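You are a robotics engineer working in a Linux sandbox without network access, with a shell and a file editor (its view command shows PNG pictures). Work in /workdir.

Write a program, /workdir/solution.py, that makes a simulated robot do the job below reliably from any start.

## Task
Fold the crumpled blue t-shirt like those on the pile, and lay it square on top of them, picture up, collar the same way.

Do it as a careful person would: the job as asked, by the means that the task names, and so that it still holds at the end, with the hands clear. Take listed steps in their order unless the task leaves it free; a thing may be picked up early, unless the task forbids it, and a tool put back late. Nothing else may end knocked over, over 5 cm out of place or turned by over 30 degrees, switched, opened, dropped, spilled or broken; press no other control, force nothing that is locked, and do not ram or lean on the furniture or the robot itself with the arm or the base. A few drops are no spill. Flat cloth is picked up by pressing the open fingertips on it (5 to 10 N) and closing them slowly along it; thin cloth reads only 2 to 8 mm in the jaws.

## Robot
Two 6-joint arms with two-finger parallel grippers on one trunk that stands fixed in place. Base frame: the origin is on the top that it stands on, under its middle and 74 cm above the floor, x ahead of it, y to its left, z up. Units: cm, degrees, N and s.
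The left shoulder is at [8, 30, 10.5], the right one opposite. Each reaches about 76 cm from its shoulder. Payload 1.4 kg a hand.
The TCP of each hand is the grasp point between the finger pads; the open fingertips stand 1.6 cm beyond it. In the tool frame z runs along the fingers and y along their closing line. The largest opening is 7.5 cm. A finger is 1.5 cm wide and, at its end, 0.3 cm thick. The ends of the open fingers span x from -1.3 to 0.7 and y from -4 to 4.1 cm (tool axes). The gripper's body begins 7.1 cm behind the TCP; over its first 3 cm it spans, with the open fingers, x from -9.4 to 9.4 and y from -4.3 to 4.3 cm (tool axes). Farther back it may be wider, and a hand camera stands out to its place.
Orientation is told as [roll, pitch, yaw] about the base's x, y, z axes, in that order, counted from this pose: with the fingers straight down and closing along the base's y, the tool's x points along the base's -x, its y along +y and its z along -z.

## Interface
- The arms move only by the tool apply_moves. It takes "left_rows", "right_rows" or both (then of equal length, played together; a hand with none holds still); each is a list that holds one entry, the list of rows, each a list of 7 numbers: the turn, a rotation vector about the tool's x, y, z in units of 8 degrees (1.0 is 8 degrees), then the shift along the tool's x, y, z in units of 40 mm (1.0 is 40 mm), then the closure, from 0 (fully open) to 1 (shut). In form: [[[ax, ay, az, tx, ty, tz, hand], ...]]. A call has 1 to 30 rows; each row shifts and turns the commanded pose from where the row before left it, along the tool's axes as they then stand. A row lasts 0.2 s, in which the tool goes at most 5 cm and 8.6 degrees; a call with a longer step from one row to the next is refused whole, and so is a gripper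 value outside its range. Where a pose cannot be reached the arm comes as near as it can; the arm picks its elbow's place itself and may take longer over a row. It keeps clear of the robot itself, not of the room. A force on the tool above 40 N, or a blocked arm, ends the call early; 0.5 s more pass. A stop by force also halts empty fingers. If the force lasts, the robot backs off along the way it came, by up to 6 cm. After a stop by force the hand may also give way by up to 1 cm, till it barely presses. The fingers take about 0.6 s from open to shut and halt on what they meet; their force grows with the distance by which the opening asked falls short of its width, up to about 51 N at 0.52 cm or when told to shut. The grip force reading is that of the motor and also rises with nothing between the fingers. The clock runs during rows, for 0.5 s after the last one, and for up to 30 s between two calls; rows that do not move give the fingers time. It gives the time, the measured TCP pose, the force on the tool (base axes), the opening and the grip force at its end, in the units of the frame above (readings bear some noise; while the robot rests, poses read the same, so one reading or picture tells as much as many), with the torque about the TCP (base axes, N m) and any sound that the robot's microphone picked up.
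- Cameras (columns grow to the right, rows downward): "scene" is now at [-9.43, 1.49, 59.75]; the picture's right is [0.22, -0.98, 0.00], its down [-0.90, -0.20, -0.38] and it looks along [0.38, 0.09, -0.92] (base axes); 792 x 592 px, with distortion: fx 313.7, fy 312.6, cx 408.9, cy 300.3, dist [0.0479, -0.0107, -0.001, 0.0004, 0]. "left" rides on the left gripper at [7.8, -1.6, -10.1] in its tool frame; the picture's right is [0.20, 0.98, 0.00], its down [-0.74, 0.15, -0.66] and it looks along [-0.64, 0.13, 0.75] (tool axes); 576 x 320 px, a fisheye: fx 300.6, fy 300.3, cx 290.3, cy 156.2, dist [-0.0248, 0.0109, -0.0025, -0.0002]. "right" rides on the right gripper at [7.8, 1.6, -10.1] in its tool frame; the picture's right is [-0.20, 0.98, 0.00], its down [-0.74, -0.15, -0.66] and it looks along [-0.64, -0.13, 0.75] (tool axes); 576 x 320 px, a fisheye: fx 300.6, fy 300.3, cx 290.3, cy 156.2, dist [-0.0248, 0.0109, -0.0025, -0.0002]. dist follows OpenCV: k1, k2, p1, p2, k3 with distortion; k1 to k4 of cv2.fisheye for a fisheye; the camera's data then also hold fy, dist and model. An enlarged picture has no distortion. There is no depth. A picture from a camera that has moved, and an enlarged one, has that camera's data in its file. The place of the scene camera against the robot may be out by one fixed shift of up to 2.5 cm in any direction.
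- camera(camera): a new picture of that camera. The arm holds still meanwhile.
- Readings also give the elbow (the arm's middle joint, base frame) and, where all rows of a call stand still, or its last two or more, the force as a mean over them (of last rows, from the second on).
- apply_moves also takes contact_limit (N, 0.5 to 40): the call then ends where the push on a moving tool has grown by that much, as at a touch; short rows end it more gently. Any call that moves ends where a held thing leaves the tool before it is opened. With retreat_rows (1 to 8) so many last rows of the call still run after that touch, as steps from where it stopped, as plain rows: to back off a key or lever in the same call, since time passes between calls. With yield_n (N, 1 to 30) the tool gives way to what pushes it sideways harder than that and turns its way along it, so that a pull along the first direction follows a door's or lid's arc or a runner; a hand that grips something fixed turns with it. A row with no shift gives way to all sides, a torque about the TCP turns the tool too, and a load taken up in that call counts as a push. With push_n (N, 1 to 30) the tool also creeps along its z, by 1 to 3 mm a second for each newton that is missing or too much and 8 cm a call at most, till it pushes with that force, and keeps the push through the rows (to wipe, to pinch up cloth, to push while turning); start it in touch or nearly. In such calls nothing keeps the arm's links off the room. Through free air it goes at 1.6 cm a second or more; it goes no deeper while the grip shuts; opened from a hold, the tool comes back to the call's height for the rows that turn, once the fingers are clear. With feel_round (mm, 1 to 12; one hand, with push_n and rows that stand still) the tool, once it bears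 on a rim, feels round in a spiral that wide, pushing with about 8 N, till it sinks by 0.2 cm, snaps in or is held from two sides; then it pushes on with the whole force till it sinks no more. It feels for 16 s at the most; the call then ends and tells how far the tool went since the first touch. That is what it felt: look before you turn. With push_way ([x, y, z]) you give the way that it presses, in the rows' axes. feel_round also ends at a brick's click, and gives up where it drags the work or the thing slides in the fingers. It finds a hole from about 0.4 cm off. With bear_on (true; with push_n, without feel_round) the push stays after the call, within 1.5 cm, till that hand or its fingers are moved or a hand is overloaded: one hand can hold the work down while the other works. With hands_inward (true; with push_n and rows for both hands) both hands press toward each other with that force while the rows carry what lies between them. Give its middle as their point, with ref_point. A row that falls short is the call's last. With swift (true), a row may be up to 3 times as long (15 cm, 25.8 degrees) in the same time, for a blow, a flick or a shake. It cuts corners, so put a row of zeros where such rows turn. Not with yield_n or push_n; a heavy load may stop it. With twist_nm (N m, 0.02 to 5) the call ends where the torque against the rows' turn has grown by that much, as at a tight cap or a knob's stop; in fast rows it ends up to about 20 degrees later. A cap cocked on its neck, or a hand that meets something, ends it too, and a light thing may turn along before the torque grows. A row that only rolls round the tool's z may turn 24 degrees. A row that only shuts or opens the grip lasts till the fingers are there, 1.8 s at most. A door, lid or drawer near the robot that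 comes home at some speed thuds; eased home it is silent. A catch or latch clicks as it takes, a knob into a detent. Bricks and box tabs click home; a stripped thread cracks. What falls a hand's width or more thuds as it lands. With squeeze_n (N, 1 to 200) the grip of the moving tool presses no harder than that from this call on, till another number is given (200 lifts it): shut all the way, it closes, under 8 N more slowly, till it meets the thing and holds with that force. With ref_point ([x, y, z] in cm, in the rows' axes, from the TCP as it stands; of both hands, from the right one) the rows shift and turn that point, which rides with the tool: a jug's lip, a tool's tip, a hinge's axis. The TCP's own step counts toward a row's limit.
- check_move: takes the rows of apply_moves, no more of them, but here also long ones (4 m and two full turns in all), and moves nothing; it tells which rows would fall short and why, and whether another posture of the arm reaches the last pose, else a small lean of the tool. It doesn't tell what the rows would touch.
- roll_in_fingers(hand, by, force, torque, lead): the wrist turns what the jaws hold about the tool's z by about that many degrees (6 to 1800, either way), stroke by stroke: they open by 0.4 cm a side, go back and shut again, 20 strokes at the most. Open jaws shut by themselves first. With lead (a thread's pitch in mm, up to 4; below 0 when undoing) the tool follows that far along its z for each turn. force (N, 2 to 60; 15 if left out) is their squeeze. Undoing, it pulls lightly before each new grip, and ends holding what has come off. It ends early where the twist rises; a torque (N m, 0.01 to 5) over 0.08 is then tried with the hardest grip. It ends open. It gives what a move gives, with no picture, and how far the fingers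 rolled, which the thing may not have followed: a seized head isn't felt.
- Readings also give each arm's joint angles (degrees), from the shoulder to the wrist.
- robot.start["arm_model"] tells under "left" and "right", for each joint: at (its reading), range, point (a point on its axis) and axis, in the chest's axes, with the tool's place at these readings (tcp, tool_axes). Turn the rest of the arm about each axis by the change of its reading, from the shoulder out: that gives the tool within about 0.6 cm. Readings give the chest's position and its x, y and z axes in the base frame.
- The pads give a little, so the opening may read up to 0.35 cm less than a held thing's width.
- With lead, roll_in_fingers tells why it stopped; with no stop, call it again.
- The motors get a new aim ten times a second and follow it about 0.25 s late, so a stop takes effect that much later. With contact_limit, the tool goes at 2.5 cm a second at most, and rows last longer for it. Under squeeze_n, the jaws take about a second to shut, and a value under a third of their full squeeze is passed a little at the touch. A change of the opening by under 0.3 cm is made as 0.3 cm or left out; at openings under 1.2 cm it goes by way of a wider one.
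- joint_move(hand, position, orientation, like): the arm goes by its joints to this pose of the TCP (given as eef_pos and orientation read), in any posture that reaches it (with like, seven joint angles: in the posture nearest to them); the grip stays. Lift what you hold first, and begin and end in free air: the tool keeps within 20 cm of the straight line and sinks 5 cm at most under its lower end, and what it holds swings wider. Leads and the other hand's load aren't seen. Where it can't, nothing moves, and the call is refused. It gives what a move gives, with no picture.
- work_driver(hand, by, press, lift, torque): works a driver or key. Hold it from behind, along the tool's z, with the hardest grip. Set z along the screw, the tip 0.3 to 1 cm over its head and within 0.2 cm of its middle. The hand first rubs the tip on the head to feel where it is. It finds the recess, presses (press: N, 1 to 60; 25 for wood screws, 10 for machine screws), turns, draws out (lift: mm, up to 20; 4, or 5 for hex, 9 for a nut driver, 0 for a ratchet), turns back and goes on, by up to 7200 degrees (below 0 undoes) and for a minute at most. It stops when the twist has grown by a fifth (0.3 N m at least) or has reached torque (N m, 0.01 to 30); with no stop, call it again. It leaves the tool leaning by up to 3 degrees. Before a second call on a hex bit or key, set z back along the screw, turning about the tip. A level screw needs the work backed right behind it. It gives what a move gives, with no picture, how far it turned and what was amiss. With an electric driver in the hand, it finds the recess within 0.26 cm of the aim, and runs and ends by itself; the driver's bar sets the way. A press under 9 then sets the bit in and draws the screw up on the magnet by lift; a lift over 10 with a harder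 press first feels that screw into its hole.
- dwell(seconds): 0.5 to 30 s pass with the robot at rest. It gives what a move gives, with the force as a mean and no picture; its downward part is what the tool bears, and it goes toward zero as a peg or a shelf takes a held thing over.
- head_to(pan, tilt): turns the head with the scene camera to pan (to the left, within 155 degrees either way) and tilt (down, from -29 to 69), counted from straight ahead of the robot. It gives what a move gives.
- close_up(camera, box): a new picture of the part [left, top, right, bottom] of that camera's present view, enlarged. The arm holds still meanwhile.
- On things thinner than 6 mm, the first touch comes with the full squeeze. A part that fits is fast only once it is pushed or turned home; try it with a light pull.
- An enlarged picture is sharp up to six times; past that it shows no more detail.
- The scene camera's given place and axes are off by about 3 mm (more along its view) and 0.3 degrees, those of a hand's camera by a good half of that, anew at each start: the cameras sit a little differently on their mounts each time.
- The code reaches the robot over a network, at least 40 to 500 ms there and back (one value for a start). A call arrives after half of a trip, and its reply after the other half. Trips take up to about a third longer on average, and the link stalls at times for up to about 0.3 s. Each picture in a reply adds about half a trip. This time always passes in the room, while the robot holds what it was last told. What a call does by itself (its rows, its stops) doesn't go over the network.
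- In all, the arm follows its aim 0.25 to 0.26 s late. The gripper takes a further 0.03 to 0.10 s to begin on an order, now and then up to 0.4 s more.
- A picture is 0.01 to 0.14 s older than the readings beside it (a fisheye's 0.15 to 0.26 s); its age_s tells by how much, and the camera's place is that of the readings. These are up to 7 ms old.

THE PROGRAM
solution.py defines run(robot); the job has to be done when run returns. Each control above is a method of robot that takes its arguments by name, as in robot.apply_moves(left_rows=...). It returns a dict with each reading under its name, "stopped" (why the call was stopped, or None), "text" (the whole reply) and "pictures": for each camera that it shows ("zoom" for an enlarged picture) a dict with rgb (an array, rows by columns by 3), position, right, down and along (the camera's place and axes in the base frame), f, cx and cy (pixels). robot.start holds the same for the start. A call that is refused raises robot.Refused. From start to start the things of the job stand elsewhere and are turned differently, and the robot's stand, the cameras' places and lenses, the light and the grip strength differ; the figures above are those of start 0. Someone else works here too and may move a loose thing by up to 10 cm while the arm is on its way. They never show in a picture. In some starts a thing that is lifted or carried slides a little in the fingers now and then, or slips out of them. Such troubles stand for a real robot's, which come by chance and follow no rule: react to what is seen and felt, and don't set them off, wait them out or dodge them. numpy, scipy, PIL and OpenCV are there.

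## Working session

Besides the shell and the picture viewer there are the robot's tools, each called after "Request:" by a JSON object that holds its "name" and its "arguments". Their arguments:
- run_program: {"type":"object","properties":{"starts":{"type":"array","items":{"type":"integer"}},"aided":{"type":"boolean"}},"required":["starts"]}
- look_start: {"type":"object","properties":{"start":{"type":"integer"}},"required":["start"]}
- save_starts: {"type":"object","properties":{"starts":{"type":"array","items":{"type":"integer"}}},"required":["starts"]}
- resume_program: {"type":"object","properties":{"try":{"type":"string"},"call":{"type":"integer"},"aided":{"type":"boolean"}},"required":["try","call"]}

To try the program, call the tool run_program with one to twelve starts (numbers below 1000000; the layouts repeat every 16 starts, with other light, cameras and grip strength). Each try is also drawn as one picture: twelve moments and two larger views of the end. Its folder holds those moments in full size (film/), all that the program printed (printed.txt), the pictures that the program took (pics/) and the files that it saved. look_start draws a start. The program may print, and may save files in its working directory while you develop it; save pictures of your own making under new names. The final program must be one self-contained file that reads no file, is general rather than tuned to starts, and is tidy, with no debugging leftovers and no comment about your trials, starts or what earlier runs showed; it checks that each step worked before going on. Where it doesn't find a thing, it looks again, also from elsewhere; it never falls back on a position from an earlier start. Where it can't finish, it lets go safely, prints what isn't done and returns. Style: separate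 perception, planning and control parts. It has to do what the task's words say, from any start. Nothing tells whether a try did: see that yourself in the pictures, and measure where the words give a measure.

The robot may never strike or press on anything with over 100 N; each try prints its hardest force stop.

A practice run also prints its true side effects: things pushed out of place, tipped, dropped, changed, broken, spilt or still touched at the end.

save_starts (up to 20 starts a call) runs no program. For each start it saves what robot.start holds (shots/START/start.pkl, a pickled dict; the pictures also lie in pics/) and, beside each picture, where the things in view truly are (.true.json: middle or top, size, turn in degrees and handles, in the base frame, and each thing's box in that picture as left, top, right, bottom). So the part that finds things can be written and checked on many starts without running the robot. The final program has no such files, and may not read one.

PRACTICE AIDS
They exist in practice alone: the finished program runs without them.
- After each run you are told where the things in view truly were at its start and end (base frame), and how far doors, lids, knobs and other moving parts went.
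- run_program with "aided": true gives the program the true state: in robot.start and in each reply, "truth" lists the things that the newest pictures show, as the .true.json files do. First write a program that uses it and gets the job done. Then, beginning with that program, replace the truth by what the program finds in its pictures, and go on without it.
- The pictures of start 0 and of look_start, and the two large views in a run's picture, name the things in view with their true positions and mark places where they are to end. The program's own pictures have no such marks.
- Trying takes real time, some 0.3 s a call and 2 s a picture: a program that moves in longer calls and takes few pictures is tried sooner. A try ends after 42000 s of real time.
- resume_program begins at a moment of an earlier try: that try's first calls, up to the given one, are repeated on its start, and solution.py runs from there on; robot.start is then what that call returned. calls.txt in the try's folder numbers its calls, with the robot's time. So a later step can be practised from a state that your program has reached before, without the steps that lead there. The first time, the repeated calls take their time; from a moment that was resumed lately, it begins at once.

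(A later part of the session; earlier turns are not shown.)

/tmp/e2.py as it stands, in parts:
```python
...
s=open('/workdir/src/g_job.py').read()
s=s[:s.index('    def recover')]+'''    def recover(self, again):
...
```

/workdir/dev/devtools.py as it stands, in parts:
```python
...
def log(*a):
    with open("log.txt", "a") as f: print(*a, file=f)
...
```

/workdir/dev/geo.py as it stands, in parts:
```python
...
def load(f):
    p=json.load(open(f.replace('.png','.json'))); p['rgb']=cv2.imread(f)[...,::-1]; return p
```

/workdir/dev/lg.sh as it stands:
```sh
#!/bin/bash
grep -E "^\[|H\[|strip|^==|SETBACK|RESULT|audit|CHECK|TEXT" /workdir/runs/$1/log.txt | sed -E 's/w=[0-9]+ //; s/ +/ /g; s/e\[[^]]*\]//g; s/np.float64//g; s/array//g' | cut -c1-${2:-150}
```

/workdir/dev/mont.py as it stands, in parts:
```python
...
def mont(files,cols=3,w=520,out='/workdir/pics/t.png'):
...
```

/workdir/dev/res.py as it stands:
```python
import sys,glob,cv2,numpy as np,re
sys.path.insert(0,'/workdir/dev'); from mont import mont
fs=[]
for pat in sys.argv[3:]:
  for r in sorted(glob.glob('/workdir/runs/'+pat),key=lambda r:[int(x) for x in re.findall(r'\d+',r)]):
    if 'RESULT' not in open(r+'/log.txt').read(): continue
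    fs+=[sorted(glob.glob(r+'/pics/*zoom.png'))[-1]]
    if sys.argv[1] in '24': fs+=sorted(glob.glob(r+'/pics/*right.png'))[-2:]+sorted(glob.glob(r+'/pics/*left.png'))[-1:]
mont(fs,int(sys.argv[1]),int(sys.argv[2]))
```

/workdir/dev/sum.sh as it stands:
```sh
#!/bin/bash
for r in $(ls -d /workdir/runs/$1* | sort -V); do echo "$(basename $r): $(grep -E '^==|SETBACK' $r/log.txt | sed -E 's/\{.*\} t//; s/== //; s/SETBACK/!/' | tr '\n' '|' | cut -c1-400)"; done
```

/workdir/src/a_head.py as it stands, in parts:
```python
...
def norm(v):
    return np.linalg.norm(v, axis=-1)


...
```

```bash
cd /workdir; cp -r src src_040; for r in $(ls -d runs/040* | sort -V); do echo "$(basename $r): $(grep -E '^==|SETBACK|fault' $r/log.txt | sed -E 's/\{.*\} t//; s/== //; s/SETBACK/!/; s/; the commanded.*//; s/\(the readings.*//' | tr '\n' '|' | cut -c1-700)"; done; python3 dev/st.py '040*'
```

```text
040_start32: 1 loose  4.2|2 tail  23.3|3 held  41.7|4 apex  45.9|5 heldhem  67.8|6 hem  77.1|7 tuck  104.6|! stopped in row 4 (left hand): the arm was blocked (arm near the robot's body)|8 tuck  132.3|9 strip  151.8|10 packet  178.2|! the fingers missed some layers of the packet|11 packet  195.5|12 review  223.6|   fault it stands out beyond the pile|12 off  240.4|13 tail  256.5|14 tail  280.1|15 held  299.5|15 end  303.6|
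040_start33: 1 loose  3.9|2 tail  24.6|3 held  46.4|4 apex  50.9|5 heldhem  73.0|6 hem  77.6|7 tuck  106.9|8 tuck  132.5|9 strip  157.0|10 packet  184.3|11 review  214.4|   fault None|11 off  232.3|12 tail  249.4|13 held  270.1|14 apex  279.1|15 held  302.4|15 end  306.9|
040_start34: 1 loose  4.8|2 tail  27.6|3 held  48.2|4 apex  53.6|5 heldhem  78.4|6 hem  83.7|7 tuck  114.2|! stopped in row 4 (left hand): the arm was blocked (arm near the robot's body)|8 tuck  145.6|9 strip  167.5|10 packet  197.5|! stopped in row 13 (left hand): the held thing left the tool|11 packet  218.8|12 review  251.7|   fault it lies askew|12 off  272.1|13 tail  289.9|13 end  303.1|
040_start35: 1 loose  4.1|2 tail  24.7|3 held  45.5|4 apex  50.3|5 heldhem  71.9|6 hem  76.7|7 tuck  104.5|8 tuck  130.6|9 strip  150.6|10 packet  178.2|! stopped in row 12 (right hand): the force on the tool passed its limit at 40 N |11 packet  197.0|! stopped in row 10 (right hand): the force on the tool passed its limit at 40 N |12 packet  215.1|13 review  246.9|   fault None|13 off  264.5|14 tail  281.3|14 end  292.7|
040_start36: 1 loose  4.0|2 tail  24.0|3 held  45.9|4 apex  50.1|5 held  70.9|6 tail  86.3|7 held  105.7|8 apex  114.6|9 held  133.2|10 apex  137.4|11 held  157.7|12 apex  162.6|13 held  183.2|14 tail  202.8|15 held  222.7|16 apex  226.9|17 again  246.1|18 heldhem  259.8|19 apex  264.5|20 held  287.3|20 end  291.6|
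040_start37: 1 loose  4.2|2 tail  24.2|3 held  44.4|4 apex  48.7|5 heldhem  69.8|6 hem  79.1|7 tuck  108.5|8 tuck  133.4|9 strip  153.0|10 packet  176.6|11 review  210.0|   fault None|11 off  226.9|12 tail  243.4|13 tail  270.0|14 again  286.9|15 held  300.6|15 end  309.4|
040_start39: 1 loose  4.1|2 tail  24.5|3 held  45.9|4 apex  50.6|5 heldhem  73.7|6 hem  78.5|7 tuck  107.2|8 tuck  133.2|9 strip  157.7|10 packet  185.3|11 review  220.7|   fault None|11 off  237.9|12 tail  254.8|13 tail  279.1|14 heldhem  299.0|14 end  303.7|
040_start40: 1 loose  4.0|2 tail  23.3|3 held  42.6|4 apex  46.9|5 heldhem  67.6|6 hem  72.2|7 tuck  99.2|8 tuck  123.6|9 strip  143.2|10 packet  165.5|11 review  195.3|   fault None|11 off  213.2|12 tail  230.4|13 tail  252.2|14 held  269.6|15 apex  278.3|16 heldhem  301.6|16 end  306.0|
040_start41: 1 loose  4.7|2 tail  27.0|3 held  74.2|4 apex  79.4|5 heldhem  103.0|6 hem  108.4|7 tuck  139.2|8 tuck  166.0|9 strip  191.9|10 packet  215.9|11 review  249.2|   fault None|11 off  270.0|12 tail  287.9|12 end  302.2|
040_start42: 1 loose  4.5|2 tail  27.7|! stopped in row 11 (left hand): the held thing left the tool|3 tail  63.5|4 heldhem  86.8|5 hem  99.6|6 tuck  132.0|7 tuck  160.6|8 strip  187.7|9 packet  217.8|! stopped in row 12 (right hand): the force on the tool passed its limit at 40 N |10 packet  238.5|! stopped in row 10 (right hand): the force on the tool passed its limit at 40 N |11 packet  258.8|! stopped in row 13 (right hand): the force on the tool passed its limit at 40 N |12 loose  280.1|13 tail  298.8|13 end  312.6|
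040_start43: 1 loose  4.1|2 tail  23.5|3 held  42.7|4 apex  52.0|5 heldhem  73.8|6 hem  78.4|7 tuck  117.2|8 loose  142.3|9 tail  158.4|10 again  177.4|11 held  190.7|12 apex  194.8|13 held  215.3|14 apex  219.4|15 held  242.0|16 apex  250.8|17 held  273.9|18 apex  282.6|18 end  290.8|
040_start44: 1 loose  4.1|! the fingers caught too many layers|2 loose  21.3|3 tail  39.7|4 held  61.5|5 apex  66.4|6 heldhem  88.7|7 hem  93.8|8 tuck  129.2|9 tuck  161.3|10 strip  186.7|11 packet  209.8|12 review  247.3|   fault None|12 off  266.8|13 tail  285.2|13 end  293.4|
/040_start32 12 True over 4.3 turn -0.9 off [-0.79 -0.57] size [10.02  8.84] | true c [-1.3  -3.62] corners [[-7.3, 9.5], [-13.5, -10.1], [9.9, -7.4], [8.9, 8.2]] top 10.4
/040_start33 11 True over 1.1 turn 2.4 off [-1.09 -0.58] size [11.6   8.34] | true c [ 0.83 -1.83] corners [[-8.1, 9.0], [-8.1, -10.7], [9.1, -11.4], [8.1, 9.4]] top 8.4
/040_start34 12 True over 2.5 turn 17.0 off [-4.57 -0.89] size [10.48  8.4 ] | true c [-2.52 -3.45] corners [[7.0, 6.3], [-9.8, 10.2], [-11.2, -11.3], [5.3, -12.4]] top 8.8
/040_start35 13 True over 1.9 turn 5.9 off [-0.63 -1.31] size [11.8   7.62] | true c [ 0.59 -1.63] corners [[9.6, 7.9], [-6.4, 9.3], [-8.1, -10.6], [9.1, -10.4]] top 8.8
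/040_start37 11 True over 0.4 turn 8.2 off [-1.79  0.02] size [12.09  8.48] | true c [-1.75 -0.75] corners [[9.2, 8.7], [-9.7, 10.8], [-10.1, -10.7], [7.4, -8.5]] top 9.2
/040_start39 11 True over 0.0 turn 1.4 off [-2.   -1.72] size [12.68  7.27] | true c [ 0.3  -1.75] corners [[-7.6, 9.5], [-9.4, -10.7], [8.1, -11.4], [10.2, 7.6]] top 7.9
/040_start40 11 True over 2.6 turn 2.7 off [-0.01  0.69] size [12.21  8.  ] | true c [ 1.3  -0.37] corners [[9.3, 10.2], [-8.0, 9.8], [-6.9, -10.8], [10.6, -9.4]] top 8.2
/040_start41 11 True over 0.7 turn -5.1 off [-0.64 -1.14] size [12.79  8.05] | true c [-0.48 -2.08] corners [[9.4, 6.7], [-8.7, 8.9], [-10.5, -10.1], [7.4, -12.5]] top 8.5
/040_start44 12 True over 3.0 turn 6.4 off [2.65 0.82] size [12.19  8.1 ] | true c [2.63 0.14] corners [[10.3, 11.2], [-8.2, 8.9], [-5.5, -10.1], [12.1, -8.5]] top 7.8
```

View /workdir/pics/t.png

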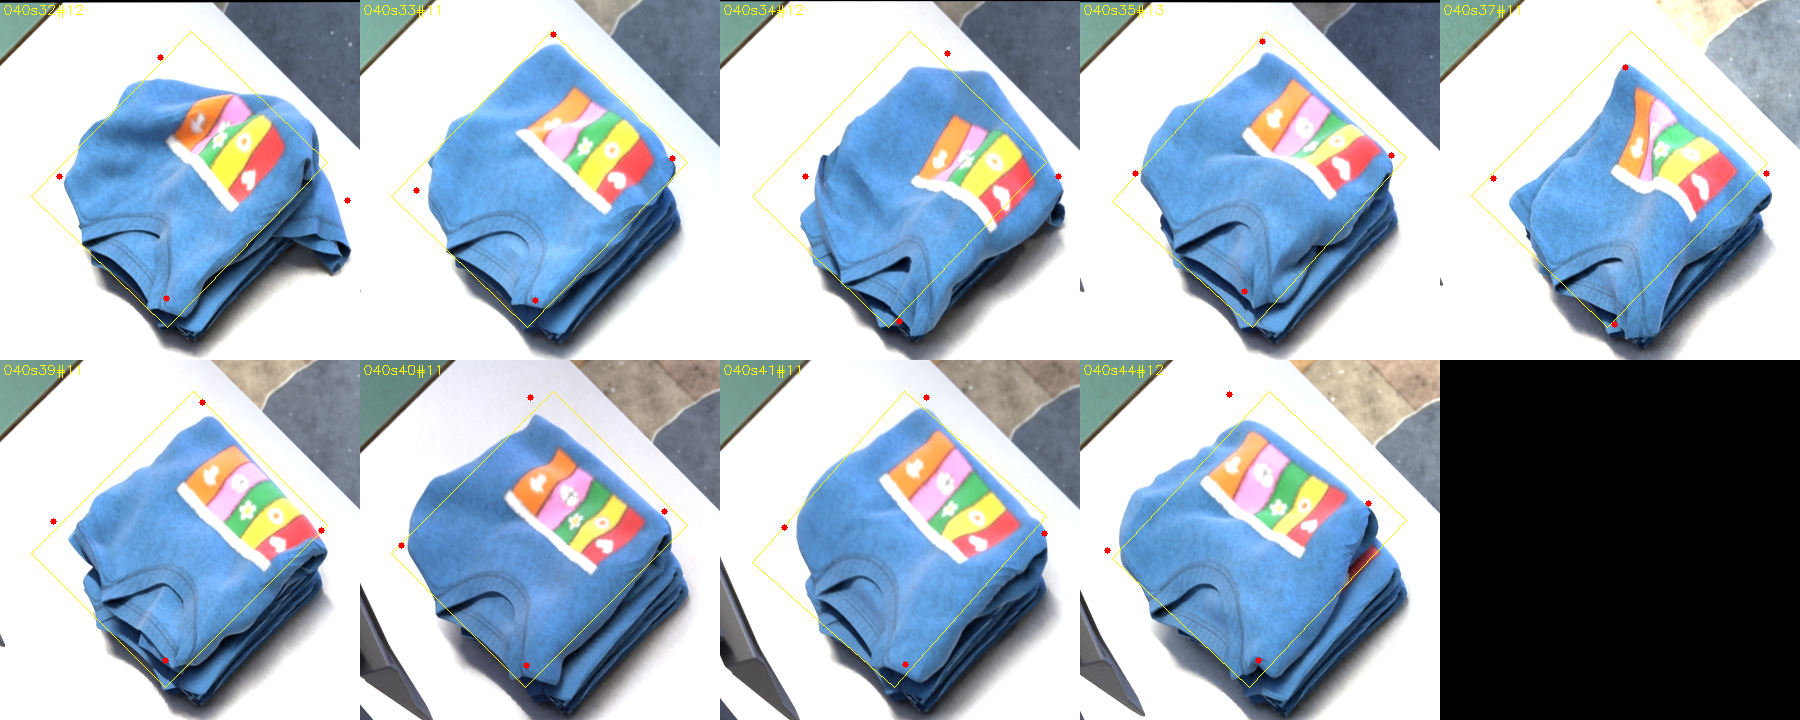

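```bash
cd /workdir; python3 dev/zoom.py 6 7 8 -22 48 26 040_start32:9,10,11 040_start34:9,10,11 040_start35:9,10,12 040_start42:8,9,11 040_start33:9,10 040_start37:9,10 040_start39:9,10 040_start40:9,10 040_start41:9,10 040_start44:10,11; for n in 32 33 34 35 37 39 40 41 42 44; do echo s$n; grep -E "packet|clamp>clamp|clamp>move" runs/040_start$n/log.txt | grep -v "unclamp\|SETBACK" | sed -E 's/w=[0-9]+ //; s/ +/ /g; s/np.float64//g; s/array//g; s/STOP.*one \|/STOP/' | cut -c1-190; done
```

```text
s32
 packet [-9.7 -5.9] [ 9.9 17.1] 1.0961936603070317 93.74840846186274
== 10 packet {'left': (([29.9, -0.3]), ([-86.3, 15. , -22. ])), 'right': (([19., -1.]), ([ 93.7, 10. , -28. ]))} t 178.2
[clamp>move] t=182.8 | l [33. 0.1 4. ] e[0.3 0.2 0.7] a[-86 16 -21] F0.1 w6.52 | r [16. -0.9 4. ] e[-0. 0.3 0.3] a[ 95 13 -19] F1.1 w6.37 
[clamp>clamp] t=186.9 | l [31.1 -0.4 0.7] e[ 1.2 -0.1 1.3] a[-86 16 -21] F5.0 w0.43 | r [19.1 -0.1 1. ] e[0.2 0.9 1.5] a[ 95 13 -19] F9.1 w0.68 
 packet [-9.2 -6.4] [ 9.9 16.8] 1.3490572905184735 90.45800002730807
== 11 packet {'left': (([29.8, -2.3]), ([-89.5, 15. , -22. ])), 'right': (([19.6, -2.4]), ([ 90.5, 10. , -28. ]))} t 195.5
[clamp>move] t=200.2 | l [33. -2.4 3.9] e[ 0.4 -0.1 0.7] a[-89 16 -21] F0.7 w6.48 | r [16.8 -2.2 4. ] e[0.1 0.2 0.3] a[ 92 13 -22] F-0.5 w6.37 
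[clamp>clamp] t=204.0 | l [30.8 -2.7 0.9] e[ 1. -0.3 1.6] a[-89 16 -21] F7.3 w0.58 | r [20. -1.4 1.1] e[0.4 1. 1.6] a[ 92 13 -22] F9.1 w0.68 
s33
 packet [-8.4 -6. ] [10.6 17. ] 1.4512738789940602 91.53904157997745
== 10 packet {'left': (([30.4, -0.8]), ([-88.5, 15. , -22. ])), 'right': (([19.4, -1.1]), ([ 91.5, 10. , -28. ]))} t 184.3
[clamp>move] t=189.2 | l [33.5 -0.6 3.9] e[0.3 0.1 0.6] a[-88 16 -21] F1.1 w6.54 | r [16.5 -1. 4.4] e[0. 0.1 0.7] a[ 89 8 -21] F1.6 w6.51 
[clamp>clamp] t=193.8 | l [31.1 -1.1 1. ] e[ 0.7 -0.4 1.6] a[-88 16 -21] F7.6 w0.74 | r [19.8 -0.5 0.9] e[0.4 0.6 1.5] a[ 89 8 -21] F8.0 w0.62 
s34
 packet [-9.6 -6.1] [11. 16.9] 1.189816170029296 90.01926097255999
== 10 packet {'left': (([31.5, -1. ]), ([-90., 15., -22.])), 'right': (([20.5, -1. ]), ([ 90., 10., -28.]))} t 197.5
[clamp>move] t=203.1 | l [34.6 -0.8 4.2] e[0.3 0.2 0.9] a[-90 16 -21] F1.2 w6.52 | r [17.7 -0.9 4.2] e[0.1 0.1 0.5] a[ 88 8 -26] F1.0 w6.52 
[clamp>clamp] t=207.3 STOP l [32.5 -1.1 1.2] e[ 1. -0.1 1.9] a[-90 16 -21] F1.0 w0.79 | r [21.4 -0.3 1.8] e[0.9 0.7 2.3] a[ 88 8 -26] F1.2 w0.97 
 packet [-8.8 -6.4] [10.4 17. ] 0.8871842534999672 81.32128562814104
== 11 packet {'left': (([33. , -3.5]), ([-98.7, 15. , -22. ])), 'right': (([22.9, -2. ]), ([ 81.3, 10. , -28. ]))} t 218.8
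[clamp>move] t=224.6 | l [35.9 -3.7 3.6] e[0.2 0.2 0.4] a[-96 19 -17] F-0.1 w6.44 | r [19.9 -1.3 4.1] e[-0.1 0.2 0.4] a[ 81 10 -28] F0.3 w6.37 
[clamp>clamp] t=228.8 | l [32.9 -3.7 1.2] e[-0.1 -0.2 1.9] a[-96 19 -17] F7.5 w0.65 | r [23.3 -1.3 1. ] e[0.4 0.7 1.6] a[ 81 10 -28] F8.6 w1.08 
s35
 packet [-8.6 -4.8] [11. 17.4] 2.468412048434635 85.77642970873661
== 10 packet {'left': (([30.8, -1.6]), ([-94.2, 15. , -22. ])), 'right': (([19.8, -0.8]), ([ 85.8, 10. , -28. ]))} t 178.2
[clamp>move] t=183.3 | l [33.5 -1.8 3.5] e[-0. -0. 0.2] a[-94 17 -20] F-0.2 w6.4 | r [16.8 -0.6 4. ] e[-0.1 -0. 0.3] a[ 85 8 -27] F0.9 w6.51 
[clamp>clamp] t=186.3 STOP l [32.3 -2. 1.3] e[ 1.5 -0.4 1.9] a[-94 17 -20] F2.5 w1.22 | r [18.3 -0.1 1.1] e[-1.5 0.7 1.7] a[ 85 8 -27] F1.0 w1.26 
 packet [-8.7 -4.9] [10.9 17.4] 1.9403387165008308 79.20883386513675
== 11 packet {'left': (([31.8, -3.7]), ([-100.8, 15. , -22. ])), 'right': (([21.8, -1.8]), ([ 79.2, 10. , -28. ]))} t 197.0
[clamp>move] t=202.0 | l [34.9 -4.1 3.8] e[0.3 0.1 0.6] a[-99 19 -17] F-0.8 w6.4 | r [18.7 -1.1 4. ] e[-0.2 0.1 0.4] a[ 79 10 -28] F1.7 w6.55 
[clamp>clamp] t=204.5 STOP l [34.1 -4.2 1.1] e[ 2.3 -0.6 1.8] a[-99 19 -17] F0.8 w3.15 | r [19.8 -0.8 1.4] e[-2. 0.9 2. ] a[ 79 10 -28] F2.1 w4.44 
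 packet [-9. -5.] [11.3 17.5] 1.5473806639344208 73.52503165316966
== 12 packet {'left': (([32.6, -5.8]), ([-106.5, 15. , -22. ])), 'right': (([23.6, -3.2]), ([ 73.5, 10. , -28. ]))} t 215.1
[clamp>move] t=221.1 | l [35.4 -6.5 3.7] e[0.1 0.1 0.5] a[-103 22 -14] F-0.1 w6.4 | r [20.8 -2.2 4.1] e[0.1 0.1 0.5] a[ 74 10 -28] F1.2 w6.51 
[clamp>clamp] t=225.2 | l [32.9 -6.3 1.2] e[ 0.4 -0.5 1.9] a[-103 22 -14] F7.1 w0.7 | r [24.1 -2. 1.3] e[0.5 1.2 1.8] a[ 74 10 -28] F8.4 w0.89 
s37
 packet [-10.7 -5.8] [ 9.3 17.3] 0.5670929436467294 87.83375839617125
== 10 packet {'left': (([31.1, -0.5]), ([-92.2, 15. , -22. ])), 'right': (([20.1, -0.1]), ([ 87.8, 10. , -28. ]))} t 176.6
[clamp>move] t=181.3 | l [34. -0.6 3.4] e[ 0.1 -0. 0.2] a[-92 15 -21] F-1.1 w6.38 | r [16.9 0.2 4.3] e[-0.3 0.2 0.7] a[ 87 9 -27] F0.6 w6.38 
[clamp>clamp] t=190.1 | l [31.6 -0.9 1. ] e[ 0.4 -0.4 1.7] a[-92 15 -21] F7.7 w0.68 | r [20.6 0.7 1.3] e[0.4 0.8 1.9] a[ 87 9 -27] F7.5 w1.22 
s39
 packet [-8.4 -4. ] [ 9.5 17.7] 1.2240346963583395 88.1607190229648
== 10 packet {'left': (([30.5, -0.4]), ([-91.8, 15. , -22. ])), 'right': (([19.5, -0. ]), ([ 88.2, 10. , -28. ]))} t 185.3
[clamp>move] t=190.4 | l [33.3 -0.3 3.9] e[0.1 0.1 0.6] a[-91 16 -21] F-0.2 w6.38 | r [16.4 0.3 4.1] e[-0.1 0.3 0.4] a[ 86 7 -27] F0.8 w6.55 
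[clamp>clamp] t=199.6 | l [31.2 -0.6 0.8] e[ 0.8 -0.2 1.5] a[-91 16 -21] F7.9 w0.6 | r [19.7 0.4 0.7] e[0.3 0.4 1.3] a[ 86 7 -27] F6.4 w0.77 
s40
 packet [-9.3 -6. ] [10.4 17.4] 1.7353251395423008 87.77141601425231
== 10 packet {'left': (([31.8, -0.4]), ([-92.2, 15. , -22. ])), 'right': (([20.8, 0. ]), ([ 87.8, 10. , -28. ]))} t 165.5
[clamp>move] t=170.1 | l [34.7 -0.4 3.7] e[0.1 0.1 0.4] a[-92 17 -20] F-0.9 w6.42 | r [17.8 0.3 4. ] e[-0.1 0.2 0.3] a[ 88 10 -28] F0.9 w6.48 
[clamp>clamp] t=174.2 | l [32.5 -0.9 0.9] e[ 0.6 -0.5 1.6] a[-92 17 -20] F8.2 w0.74 | r [21.3 1. 1. ] e[0.5 1. 1.6] a[ 88 10 -28] F6.5 w0.93 
s41
 packet [-11.1 -5.4] [10.1 17.6] 0.9959483197207213 95.27310820154307
== 10 packet {'left': (([31.8, 3.5]), ([-84.7, 15. , -22. ])), 'right': (([20.8, 2.5]), ([ 95.3, 10. , -28. ]))} t 215.9
[clamp>move] t=221.1 | l [34.7 4. 3.9] e[0.1 0.3 0.6] a[-84 16 -21] F0.0 w6.47 | r [17.8 2.3 4.1] e[-0.1 0.1 0.5] a[ 95 10 -28] F0.9 w6.53 
[clamp>clamp] t=225.6 | l [32. 3.3 0.9] e[ 0.2 -0.2 1.6] a[-84 16 -21] F7.6 w0.59 | r [21.2 3.2 1.1] e[0.4 0.7 1.8] a[ 95 10 -28] F6.2 w0.88 
s42
 packet [-10.1 -6.4] [10. 16.3] 1.6156354526381378 88.90015619534968
== 9 packet {'left': (([33.1, 1.4]), ([-91.1, 15. , -22. ])), 'right': (([22.1, 1.6]), ([ 88.9, 10. , -28. ]))} t 217.8
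[clamp>move] t=223.4 | l [36.2 1.4 4. ] e[0.2 0. 0.7] a[-90 17 -21] F1.5 w6.44 | r [19. 1.8 3.9] e[-0.2 0.1 0.3] a[ 89 10 -28] F1.3 w6.4 
[clamp>clamp] t=226.5 STOP l [34.2 1.2 1.2] e[ 1. -0.2 1.8] a[-90 17 -21] F1.3 w1.09 | r [20.6 2.4 1.9] e[-1.6 0.8 2.5] a[ 89 10 -28] F1.7 w1.36 
 packet [-9.8 -6.6] [ 9.7 16.5] 0.9730303071185666 85.24132949449894
== 10 packet {'left': (([32.9, -0.7]), ([-94.8, 15. , -22. ])), 'right': (([22.8, 0.1]), ([ 85.2, 10. , -28. ]))} t 238.5
[clamp>move] t=244.6 | l [35.7 -0.6 4. ] e[0. 0.3 0.7] a[-94 17 -19] F0.0 w6.44 | r [19.7 0.5 4. ] e[-0.1 0.2 0.4] a[ 85 10 -28] F1.3 w6.36 
[clamp>clamp] t=247.3 STOP l [34.5 -0.9 0.9] e[ 1.5 -0.2 1.6] a[-94 17 -19] F2.1 w3.12 | r [20.3 0.7 1.8] e[-2.5 0.6 2.4] a[ 85 10 -28] F0.8 w2.81 
 packet [-9.6 -6.5] [ 9.8 16.6] 1.2082348610966207 84.80579753801105
== 11 packet {'left': (([32.3, -2.4]), ([-95.2, 15. , -22. ])), 'right': (([23. , -1.6]), ([ 84.8, 10. , -28. ]))} t 258.8
[clamp>move] t=265.0 | l [35.2 -2.4 3.7] e[0. 0.3 0.5] a[-94 18 -19] F-0.5 w6.4 | r [20. -1.1 4.1] e[-0.1 0.2 0.5] a[ 85 10 -28] F1.2 w6.47 
[clamp>clamp] t=268.3 STOP l [32.9 -2.6 1.3] e[ 0.6 -0.2 2. ] a[-94 18 -19] F1.4 w0.74 | r [23. -0.5 2.2] e[-0. 1.1 2.7] a[ 85 10 -28] F3.8 w1.13 
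s44
 packet [-9.9 -5.5] [10.3 16.9] 1.8688625866316926 80.2338481961047
== 11 packet {'left': (([32.5, -2. ]), ([-99.8, 15. , -22. ])), 'right': (([21.7, -0.1]), ([ 80.2, 10. , -28. ]))} t 209.8
[clamp>move] t=215.2 | l [35.3 -2.1 3.5] e[0.1 0.4 0.3] a[-99 18 -17] F-1.1 w6.43 | r [18.9 0.6 4.3] e[0.1 0.3 0.6] a[ 80 10 -28] F1.6 w6.43 
[clamp>clamp] t=224.3 | l [32.6 -2. 1.2] e[ 0.1 -0. 1.9] a[-99 18 -17] F9.0 w0.91 | r [22.1 0.8 0.9] e[0.4 0.9 1.4] a[ 80 10 -28] F7.1 w0.66 
```

View /workdir/pics/t.png

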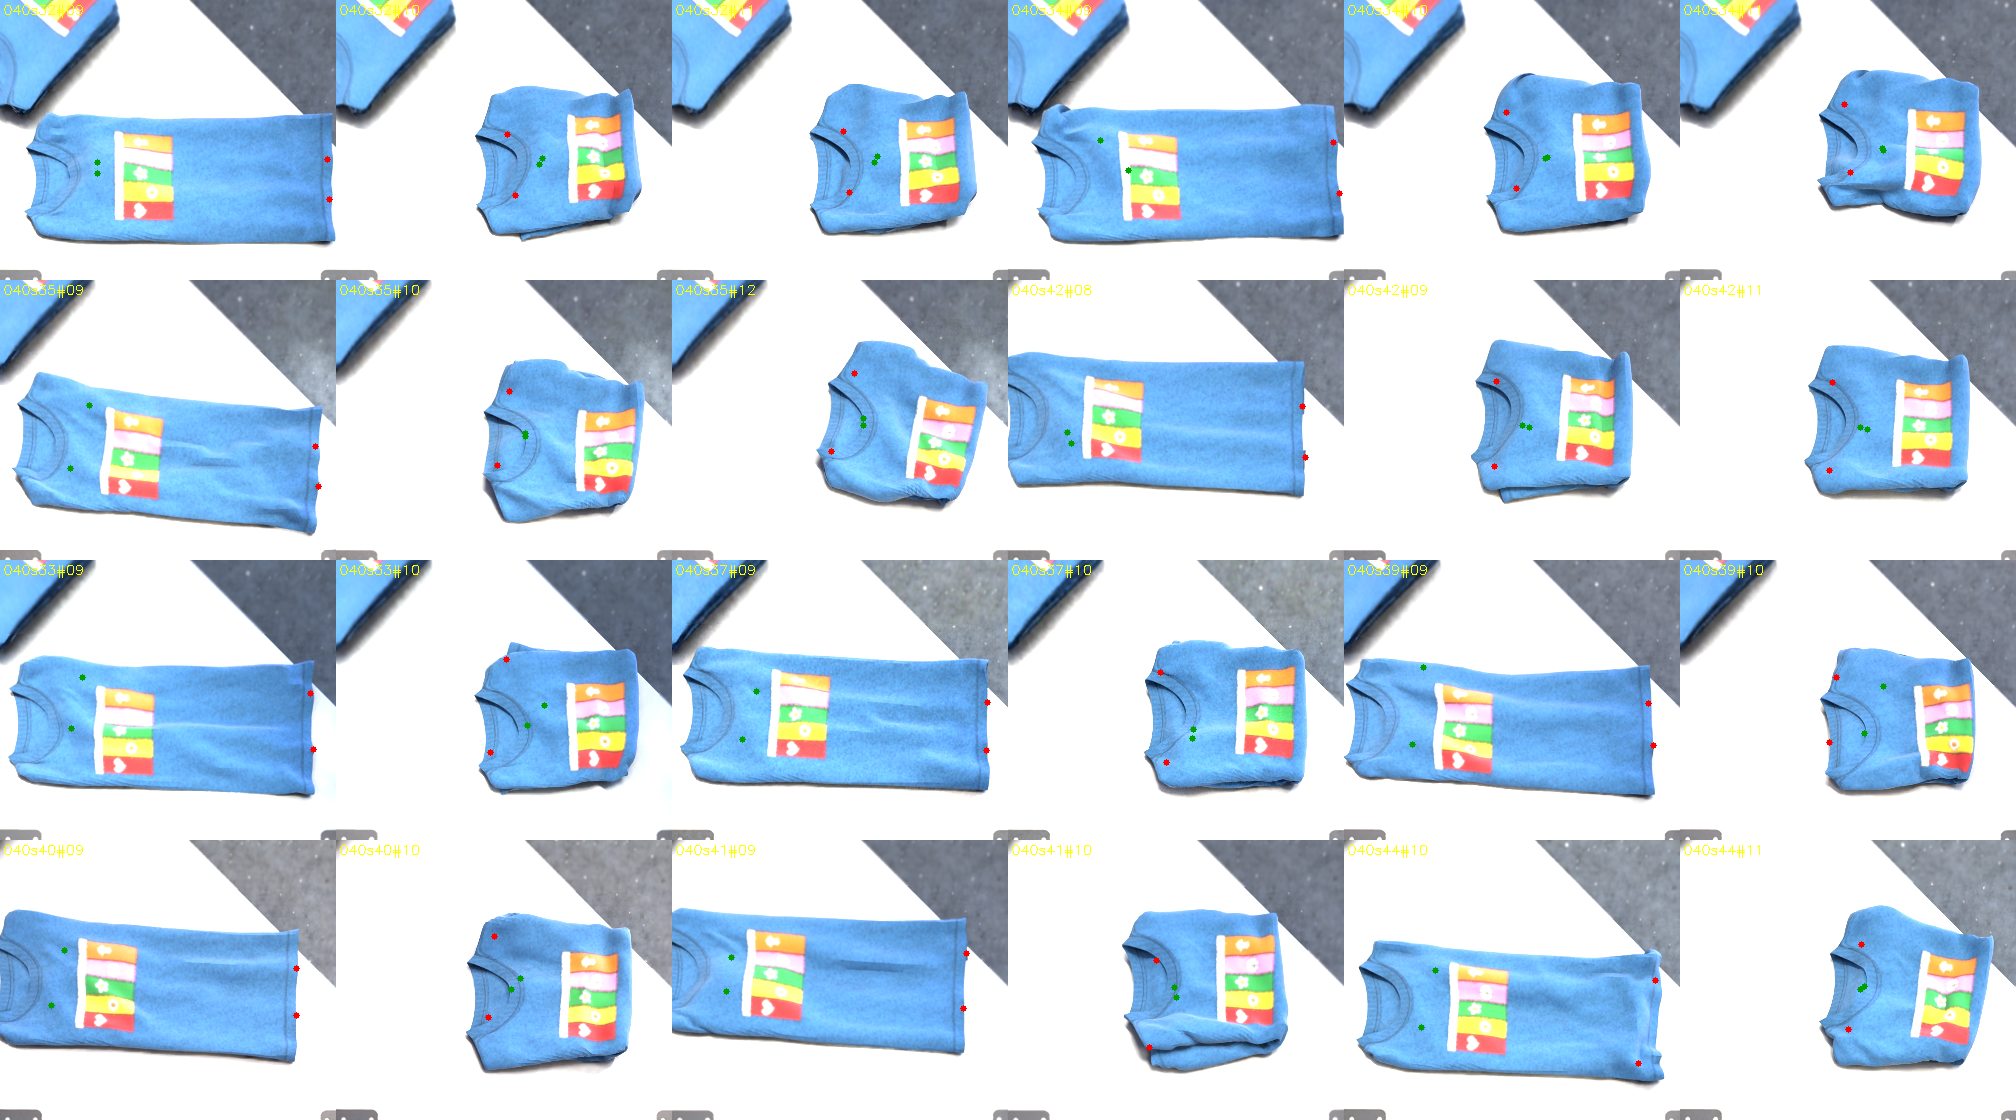

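```bash
cd /workdir; cat > dev/tr.py <<'E'
import sys,re,glob,pickle,numpy as np
np.set_printoptions(precision=1,suppress=True,linewidth=200)
def arr(s): return np.array(s.replace(',',' ').replace('[',' ').replace(']',' ').split(),float)
for r in sorted(glob.glob('/workdir/runs/'+sys.argv[1]),key=lambda r:[int(x) for x in re.findall(r'\d+',r)]):
    T=open(r+'/log.txt').read()
    if 'review' not in T: continue
    T=T[:T.index(' review')]; k=T.rindex('packet {'); head=T[k:T.index('\n',k)]
    L=T[k:].split('\n'); pile=pickle.load(open(r+'/look01.pkl','rb'))['pile']
    print(r[-7:],'pile',pile['centre'],round(pile['up'],1))
    for a,b in zip(L,L[1:]):
        if not a.startswith('[') or 'H[' not in b: continue
        l,rr=[arr(x) for x in re.findall(r'\| [lr] (\[[^]]*\])',a)]; el,er=[arr(x) for x in re.findall(r' e(\[[^]]*\])',a)]; w=re.findall(r' w([\d.]+) ',a)
        H=arr(re.search(r'H(\[\[.*?\]\])',b).group(1)).reshape(2,3); S=arr(re.search(r'S(\[\[.*?\]\])',b).group(1)).reshape(2,3); N=arr(re.search(r'N(\[.*?\])',b).group(1))
        name=a[1:a.index(']')]
        if name.startswith('park'): mid=pile['centre']; u=pile['axes'][:,0]
        else: mid=(l+rr)[:2]/2; u=(l-rr)[:2]; u/=np.linalg.norm(u)
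        v=np.array([-u[1],u[0]]); f=lambda p:np.array([(p[:2]-mid)@u,(p[:2]-mid)@v,p[2]])
        pm=((l+rr)[:2]/2-pile['centre'])@pile['axes']
        print(f"   {name:14s} span {np.linalg.norm((l-rr)[:2]):4.1f} hd {np.degrees(np.arctan2(u[1],u[0])):5.1f} z {l[2]:4.1f},{rr[2]:4.1f} w {w[0]:4s},{w[1]:4s} H {f(H[0])} {f(H[1])} S {f(S.mean(0))} N {f(N)}", f"mid {pm}" if np.abs(pm).max()<14 else '')
E
python3 dev/tr.py '040*' | cut -c1-200
```

```text
start32 pile [43.1 21.6] 135.9
   clamp>move     span 16.2 hd  -0.7 z  3.9, 4.0 w 6.48,6.37 H [-4.5  2.7  0.2] [4.2 3.9 0.7] S [ 0.3 -0.9  0.8] N [-1.4  7.4  0.2] 
   clamp>clamp    span 10.9 hd  -6.9 z  0.9, 1.1 w 0.58,0.68 H [-3.8  2.5  0.4] [2.9 3.7 0.5] S [ 0.1 -1.1  0.8] N [-1.9  7.5  0.2] 
   stack>move     span 11.4 hd   1.5 z 19.1,19.7 w 0.58,0.65 H [-4.6  2.1 15.9] [-5.6  7.3  0.4] S [ 0.1 -0.3 10.3] N [-1.3  6.9 15.1] 
   stack>move     span 11.3 hd  45.7 z 20.9,20.8 w 0.58,0.65 H [-4.3  2.8 17.8] [-14.1   1.2   1.6] S [ 0.4  0.8 12.2] N [-0.8  7.2 17.1] mid [ 0.1 -7.8]
   stack>move     span 11.9 hd  48.4 z  6.0, 6.4 w 0.54,0.65 H [-4.3  0.5  4.3] [-14.8  -9.6   0.2] S [ 0.6 -6.7  4.3] N [-0.7  6.7  4.3] mid [1. 3.]
   unclamp>move   span 20.4 hd  46.0 z  7.5, 7.4 w 3.02,3.56 H [-4.6  0.3  4.3] [-14.7 -10.6   0.2] S [ 0.6 -7.   4.3] N [-1.3  6.4  4.3] mid [1.3 3.4]
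   park>move      span 64.7 hd  45.9 z 20.6,20.3 w 4.07,3.85 H [-3.3  3.6  4.3] [-13.4  -7.2   0.2] S [ 1.9 -3.6  4.3] N [0.1 9.8 4.3] 
start33 pile [46.6 25. ] 136.0
   clamp>move     span 17.0 hd   1.3 z  3.9, 4.4 w 6.54,6.51 H [-4.5  4.8  0.2] [8.8 2.2 1. ] S [ 0.7 -1.8  0.8] N [-1.2  5.5  0.2] 
   clamp>clamp    span 11.3 hd  -3.0 z  1.0, 0.9 w 0.74,0.62 H [-3.4  4.6  0.2] [5.6 2.3 1.8] S [ 0.6 -1.8  0.9] N [-1.4  5.6  0.5] 
   stack>move     span 12.1 hd   2.8 z 21.9,21.3 w 0.74,0.62 H [-5.9  5.2 18.3] [ 5.4  2.3 22.1] S [ 0.4 -0.4 18.3] N [-0.8  5.7 19.8] 
   stack>move     span 11.8 hd  47.8 z 22.4,22.7 w 0.71,0.62 H [-5.7  5.3 19.1] [ 5.3  2.3 22.9] S [ 0.6 -0.2 19. ] N [-0.5  5.8 20.8] mid [-0.1 -7.6]
   stack>move     span 12.2 hd  47.3 z  6.3, 6.6 w 0.71,0.62 H [-4.4  4.6  4.3] [6.3 1.9 7.4] S [ 0.5 -3.3  5.1] N [-1.   5.3  4.6] mid [1.1 4.6]
   unclamp>move   span 21.8 hd  46.9 z  7.7, 6.9 w 2.98,3.41 H [-4.7  4.1  4.3] [7.7 1.8 6.1] S [ 0.1 -3.6  5.1] N [-1.6  5.   4.4] mid [1.4 5. ]
   park>move      span 64.8 hd  46.0 z 20.5,20.6 w 3.97,4.0  H [-3.4  9.   4.3] [9.1 6.9 6.1] S [1.6 1.3 5.1] N [-0.2  9.9  4.4] 
start34 pile [43.  21.3] 137.0
   clamp>move     span 16.2 hd  -8.5 z  3.6, 4.1 w 6.44,6.37 H [-5.2  3.4  1.8] [4.3 5.6 1.1] S [-1.3 -0.7  1. ] N [-2.8  7.3  0.2] 
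   clamp>clamp    span  9.9 hd -14.0 z  1.2, 1.0 w 0.65,1.08 H [-3.6  3.3  1.6] [3.6 5.8 1.3] S [-0.6 -0.8  0.8] N [-2.7  7.6  0.2] 
   stack>move     span 11.2 hd  -8.2 z 19.7,19.2 w 0.61,1.04 H [-4.1  3.5 19.8] [-7.1  3.4  2.1] S [ 2.1 -0.8 13.5] N [-1.7  7.3 17.8] 
   stack>move     span 10.5 hd  45.0 z 20.8,20.9 w 0.54,1.04 H [-5.1  3.4 20.1] [-10.5  -2.8   3.6] S [ 1.3 -0.5 14.4] N [-2.5  7.4 18.4] mid [-0.3 -7.9]
   stack>move     span 10.8 hd  48.0 z  6.2, 7.2 w 0.54,1.04 H [-5.1  2.7  6.5] [-11.6 -14.1   1.2] S [ 0.4 -4.3  4.2] N [-3.5  6.8  4.5] mid [1.3 2.5]
   unclamp>move   span 21.0 hd  47.1 z  7.3, 7.6 w 3.06,3.42 H [-9.   2.5  6.6] [-12.  -14.7   0.8] S [-1.1 -4.1  4.3] N [-7.5  6.8  4.3] mid [2.  2.8]
   park>move      span 64.7 hd  47.0 z 20.4,20.6 w 4.1 ,3.92 H [-6.4  5.4  6.5] [-10.  -11.9   0.8] S [ 0.9 -1.3  4.2] N [-5.5  9.5  4.3] 
start35 pile [46.5 25.1] 135.1
   clamp>move     span 15.2 hd -16.4 z  3.7, 4.1 w 6.4 ,6.51 H [-6.6  5.9  0.2] [4.9 5.9 1.2] S [-1.3  2.6  0.9] N [-2.8  7.4  0.8] 
   clamp>clamp    span  9.8 hd -26.0 z  1.2, 1.3 w 0.7 ,0.89 H [-6.1  5.5  0.2] [4.2 6.1 1.1] S [-1.   2.4  0.9] N [-3.   7.   0.2] 
   stack>move     span 10.1 hd -15.6 z 18.8,18.3 w 0.67,0.81 H [-5.6  6.5 15.3] [ 5.7  5.8 16.7] S [-0.9  2.6 15.8] N [-2.5  6.6 15.4] 
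   stack>move     span 10.2 hd  46.6 z 19.8,19.7 w 0.67,0.78 H [-5.   6.6 16.2] [ 5.9  5.4 18.1] S [-0.4  2.8 17. ] N [-2.1  6.7 16.5] mid [ 0.2 -7.4]
   stack>move     span 10.9 hd  49.5 z  6.2, 6.7 w 0.63,0.78 H [-5.4  5.   4.3] [5.2 5.3 4.7] S [-1.1  1.7  4.8] N [-2.1  6.7  4.3] mid [0.8 2. ]
   unclamp>move   span 20.1 hd  49.0 z  7.6, 7.1 w 3.03,3.4  H [-5.7  4.6  4.3] [5.6 5.  4.9] S [-1.4  1.3  4.7] N [-2.   6.7  4.3] mid [1.1 2.3]
   park>move      span 64.7 hd  45.1 z 20.6,20.6 w 3.96,4.0  H [-4.9  6.5  4.3] [6.3 7.7 4.8] S [-0.4  3.6  4.7] N [-1.4  8.9  4.3] 
start37 pile [46.3 24.8] 136.6
   clamp>move     span 17.1 hd  -2.7 z  3.4, 4.3 w 6.38,6.38 H [-6.6  3.3  0.3] [6.2 4.6 0.7] S [-2.4 -0.4  1.1] N [-0.4  5.6  0.2] 
   clamp>clamp    span 11.1 hd  -8.3 z  1.0, 1.3 w 0.68,1.22 H [-4.6  3.9  1.1] [5.1 5.2 0.8] S [-2.6 -0.5  0.5] N [-1.3  5.8  0.2] 
   stack>move     span 11.7 hd  -3.9 z 21.8,21.1 w 0.65,1.22 H [-4.9  4.  20.6] [ 5.4  4.7 19.9] S [-3.  -0.5 19.8] N [-0.8  5.5 18.7] 
   stack>move     span 11.1 hd  43.9 z 22.6,22.8 w 0.65,1.18 H [-5.6  4.2 21.6] [ 5.5  4.2 20.9] S [-3.2 -0.5 20.5] N [-0.9  5.5 20.2] mid [-0.2 -7.8]
   stack>move     span 11.4 hd  47.5 z  6.2, 7.3 w 0.65,1.18 H [-5.6  3.2  6. ] [4.8 4.2 5.3] S [-3.4 -1.4  5.1] N [-1.3  4.8  4.3] mid [1. 5.]
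   unclamp>move   span 22.0 hd  47.4 z  7.4, 7.3 w 3.04,3.34 H [-10.    2.9   6. ] [3.3 4.5 4.8] S [-6.5 -1.2  5.8] N [-6.3  4.8  4.3] mid [1.8 5.1]
   park>move      span 64.7 hd  46.6 z 20.3,20.6 w 3.95,3.95 H [-7.7  8.1  6.1] [5.2 9.6 4.8] S [-4.4  3.9  5.7] N [-4.8 10.   4.3] 
start39 pile [46.6 24.9] 135.1
   clamp>move     span 16.9 hd  -2.0 z  3.9, 4.1 w 6.38,6.55 H [-3.1  4.4  0.3] [6.1 3.8 1.4] S [ 1.7 -1.7  0.9] N [-2.8  4.4  1.5] 
   clamp>clamp    span 11.5 hd  -5.0 z  0.8, 0.7 w 0.6 ,0.77 H [-2.8  5.3  0.7] [5.1 4.3 1. ] S [ 1.2 -1.7  0.8] N [-2.9  4.5  2.2] 
   stack>move     span 11.9 hd  -2.4 z 20.7,20.4 w 0.58,0.77 H [-4.5  5.9 18.7] [ 5.3  4.1 18.7] S [ 1.  -0.8 18.6] N [-2.9  4.9 20.5] 
   stack>move     span 11.7 hd  42.9 z 21.8,21.8 w 0.58,0.74 H [-4.2  5.5 19.4] [ 4.9  2.7 19.4] S [ 0.7 -1.5 19.1] N [-2.6  4.7 20.9] mid [ 0.1 -7.1]
   stack>move     span 12.8 hd  47.2 z  6.2, 6.3 w 0.58,0.74 H [-3.4  5.3  5. ] [4.6 2.2 5.7] S [ 0.8 -3.1  5.5] N [-2.7  4.1  5.8] mid [1.1 4.9]
   unclamp>move   span 21.9 hd  46.1 z  7.7, 7.0 w 2.95,3.43 H [-3.6  5.   5. ] [4.8 2.4 5.3] S [ 0.5 -3.4  5.5] N [-3.2  3.9  5.7] mid [1.4 5.2]
   park>move      span 64.5 hd  45.1 z 20.8,20.5 w 3.96,4.03 H [-2.3 10.1  5. ] [6.1 7.6 5.3] S [2.  1.8 5.5] N [-1.8  9.   5.7] 
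start40 pile [53.6 32. ] 135.0
   clamp>move     span 16.9 hd  -2.4 z  3.7, 4.0 w 6.42,6.48 H [-3.9  4.   0.7] [7.7 3.7 1.2] S [1.1 0.3 1. ] N [-1.1  6.1  0.2] 
   clamp>clamp    span 11.4 hd  -9.6 z  0.9, 1.0 w 0.74,0.93 H [-3.5  3.1  0.6] [5.9 3.8 1.4] S [1.  0.3 1. ] N [-1.8  6.   0.5] 
   stack>move     span 12.0 hd  -2.9 z 21.2,20.7 w 0.7 ,0.91 H [-3.8  3.2 19. ] [ 6.   3.5 20.9] S [ 1.2  0.1 19.2] N [-1.5  5.4 18. ] 
   stack>move     span 11.5 hd  43.9 z 22.0,22.2 w 0.7 ,0.9  H [-3.8  4.1 20.4] [ 6.   3.8 21.8] S [ 1.5  0.6 20.5] N [-1.4  5.8 19.2] mid [-0.3 -7.8]
   stack>move     span 12.1 hd  46.0 z  6.6, 7.5 w 0.69,0.9  H [-4.5  4.   6.7] [5.6 3.8 5.5] S [1.1 0.4 5.4] N [-2.3  5.5  5.5] mid [1.3 4.4]
   unclamp>move   span 21.4 hd  45.2 z  6.5, 6.6 w 2.94,3.36 H [-4.4  3.   4.7] [6.9 3.1 5.3] S [ 1.1 -0.6  5.1] N [-1.4  5.1  4.3] mid [1.5 5.7]
   park>move      span 64.7 hd  45.0 z 20.0,20.1 w 3.84,3.9  H [-2.9  8.7  4.7] [8.2 8.8 5.2] S [2.5 5.1 5.1] N [-0.2 10.9  4.3] 
start41 pile [53.5 32.1] 138.6
   clamp>move     span 17.0 hd   5.7 z  3.9, 4.1 w 6.47,6.53 H [-7.7  3.3  0.8] [4.6 1.1 0.1] S [-0.3 -1.1  1.4] N [0.9 4.7 0.6] 
   clamp>clamp    span 10.8 hd   0.5 z  0.9, 1.1 w 0.59,0.88 H [-5.5  3.7  1.4] [4.  1.2 0.1] S [ 0.2 -1.   0.8] N [0.6 4.9 0.8] 
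   stack>move     span 11.4 hd   5.6 z 21.6,21.3 w 0.55,0.86 H [-5.8  4.1 21.3] [ 5.6  1.5 17.8] S [-0.3 -0.8 19.9] N [ 0.6  4.5 18.8] 
   stack>move     span 11.5 hd  48.5 z 22.1,22.3 w 0.51,0.85 H [-6.7  4.5 20.6] [ 5.9  0.8 17.9] S [-0.8 -0.7 19.9] N [ 0.3  4.3 19.1] mid [-0.3 -7.7]
   stack>move     span 12.2 hd  48.0 z  6.9, 8.1 w 0.49,0.85 H [-7.6  3.5  7.8] [3.9 0.7 4.2] S [-1.3 -1.3  5.8] N [-0.3  3.7  6.1] mid [2.1 3.8]
   unclamp>move   span 21.9 hd  47.8 z  7.8, 7.5 w 2.98,3.41 H [-7.8  1.9  5.2] [ 4.4 -1.7  4.3] S [-1.1 -3.4  5.6] N [-1.1  2.4  4.4] mid [1.7 6.3]
   park>move      span 64.8 hd  48.6 z 20.5,20.6 w 3.98,4.0  H [-6.   8.4  5.3] [6.1 4.5 4.3] S [0.6 2.9 5.6] N [0.9 8.7 4.4] 
start44 pile [54. 32.] 135.0
   clamp>move     span 16.6 hd  -9.3 z  3.5, 4.3 w 6.43,6.43 H [-6.5  1.5  1. ] [5.7 1.7 0.9] S [-0.4  0.5  1. ] N [-1.5  4.6  0.2] 
   clamp>clamp    span 10.9 hd -14.9 z  1.2, 0.9 w 0.91,0.66 H [-6.5  0.9  0.2] [5.4 2.2 0.6] S [-0.2  0.4  0.7] N [-1.4  4.8  0.2] 
   stack>move     span 11.7 hd  -8.8 z 21.6,21.3 w 0.89,0.64 H [-6.8  1.4 19.6] [ 5.5  1.5 20.9] S [-0.   0.7 18.9] N [-1.4  4.5 19. ] 
   stack>move     span 12.2 hd  46.3 z 22.1,22.5 w 0.87,0.62 H [-5.6  1.6 22.7] [ 6.   3.1 21.8] S [ 0.3  2.  20.7] N [-1.9  4.3 19.6] mid [ 0.  -7.4]
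   stack>move     span 12.5 hd  47.3 z  6.8, 7.3 w 0.86,0.62 H [-5.6  1.2  5.8] [5.3 3.3 5.1] S [0.1 0.4 4.8] N [-2.   5.3  5.6] mid [1.2 5.3]
   unclamp>move   span 21.4 hd  46.3 z  7.6, 6.9 w 3.01,3.39 H [-5.9  0.   5. ] [6.4 2.4 4.6] S [ 0.2 -0.7  4.8] N [-1.1  4.7  4.3] mid [1.3 6.5]
   park>move      span 65.1 hd  45.0 z 19.8,20.2 w 4.11,3.94 H [-4.7  6.4  5. ] [7.6 9.  4.6] S [1.5 5.7 4.8] N [ 0.1 11.1  4.3] 
```

```bash
cd /workdir; python3 dev/res.py 4 470 '040_start33' '040_start35' '040_start37' '040_start39' '040_start41' >/dev/null; python3 - <<'E'
import glob,sys
sys.path.insert(0,'/workdir/dev'); from mont import mont
fs=[]
for n in (33,35,37,39,41,44):
    r=f'/workdir/runs/040_start{n}/pics/'
    R=sorted(glob.glob(r+'*right.png')); L=sorted(glob.glob(r+'*left.png')); Z=[z for z in sorted(glob.glob(r+'*zoom.png')) if z<R[-2]]
    fs+=[Z[-1],R[-5+1],L[-3],R[-2]]
mont(fs,4,460)
E
```

```text
(no output)
```

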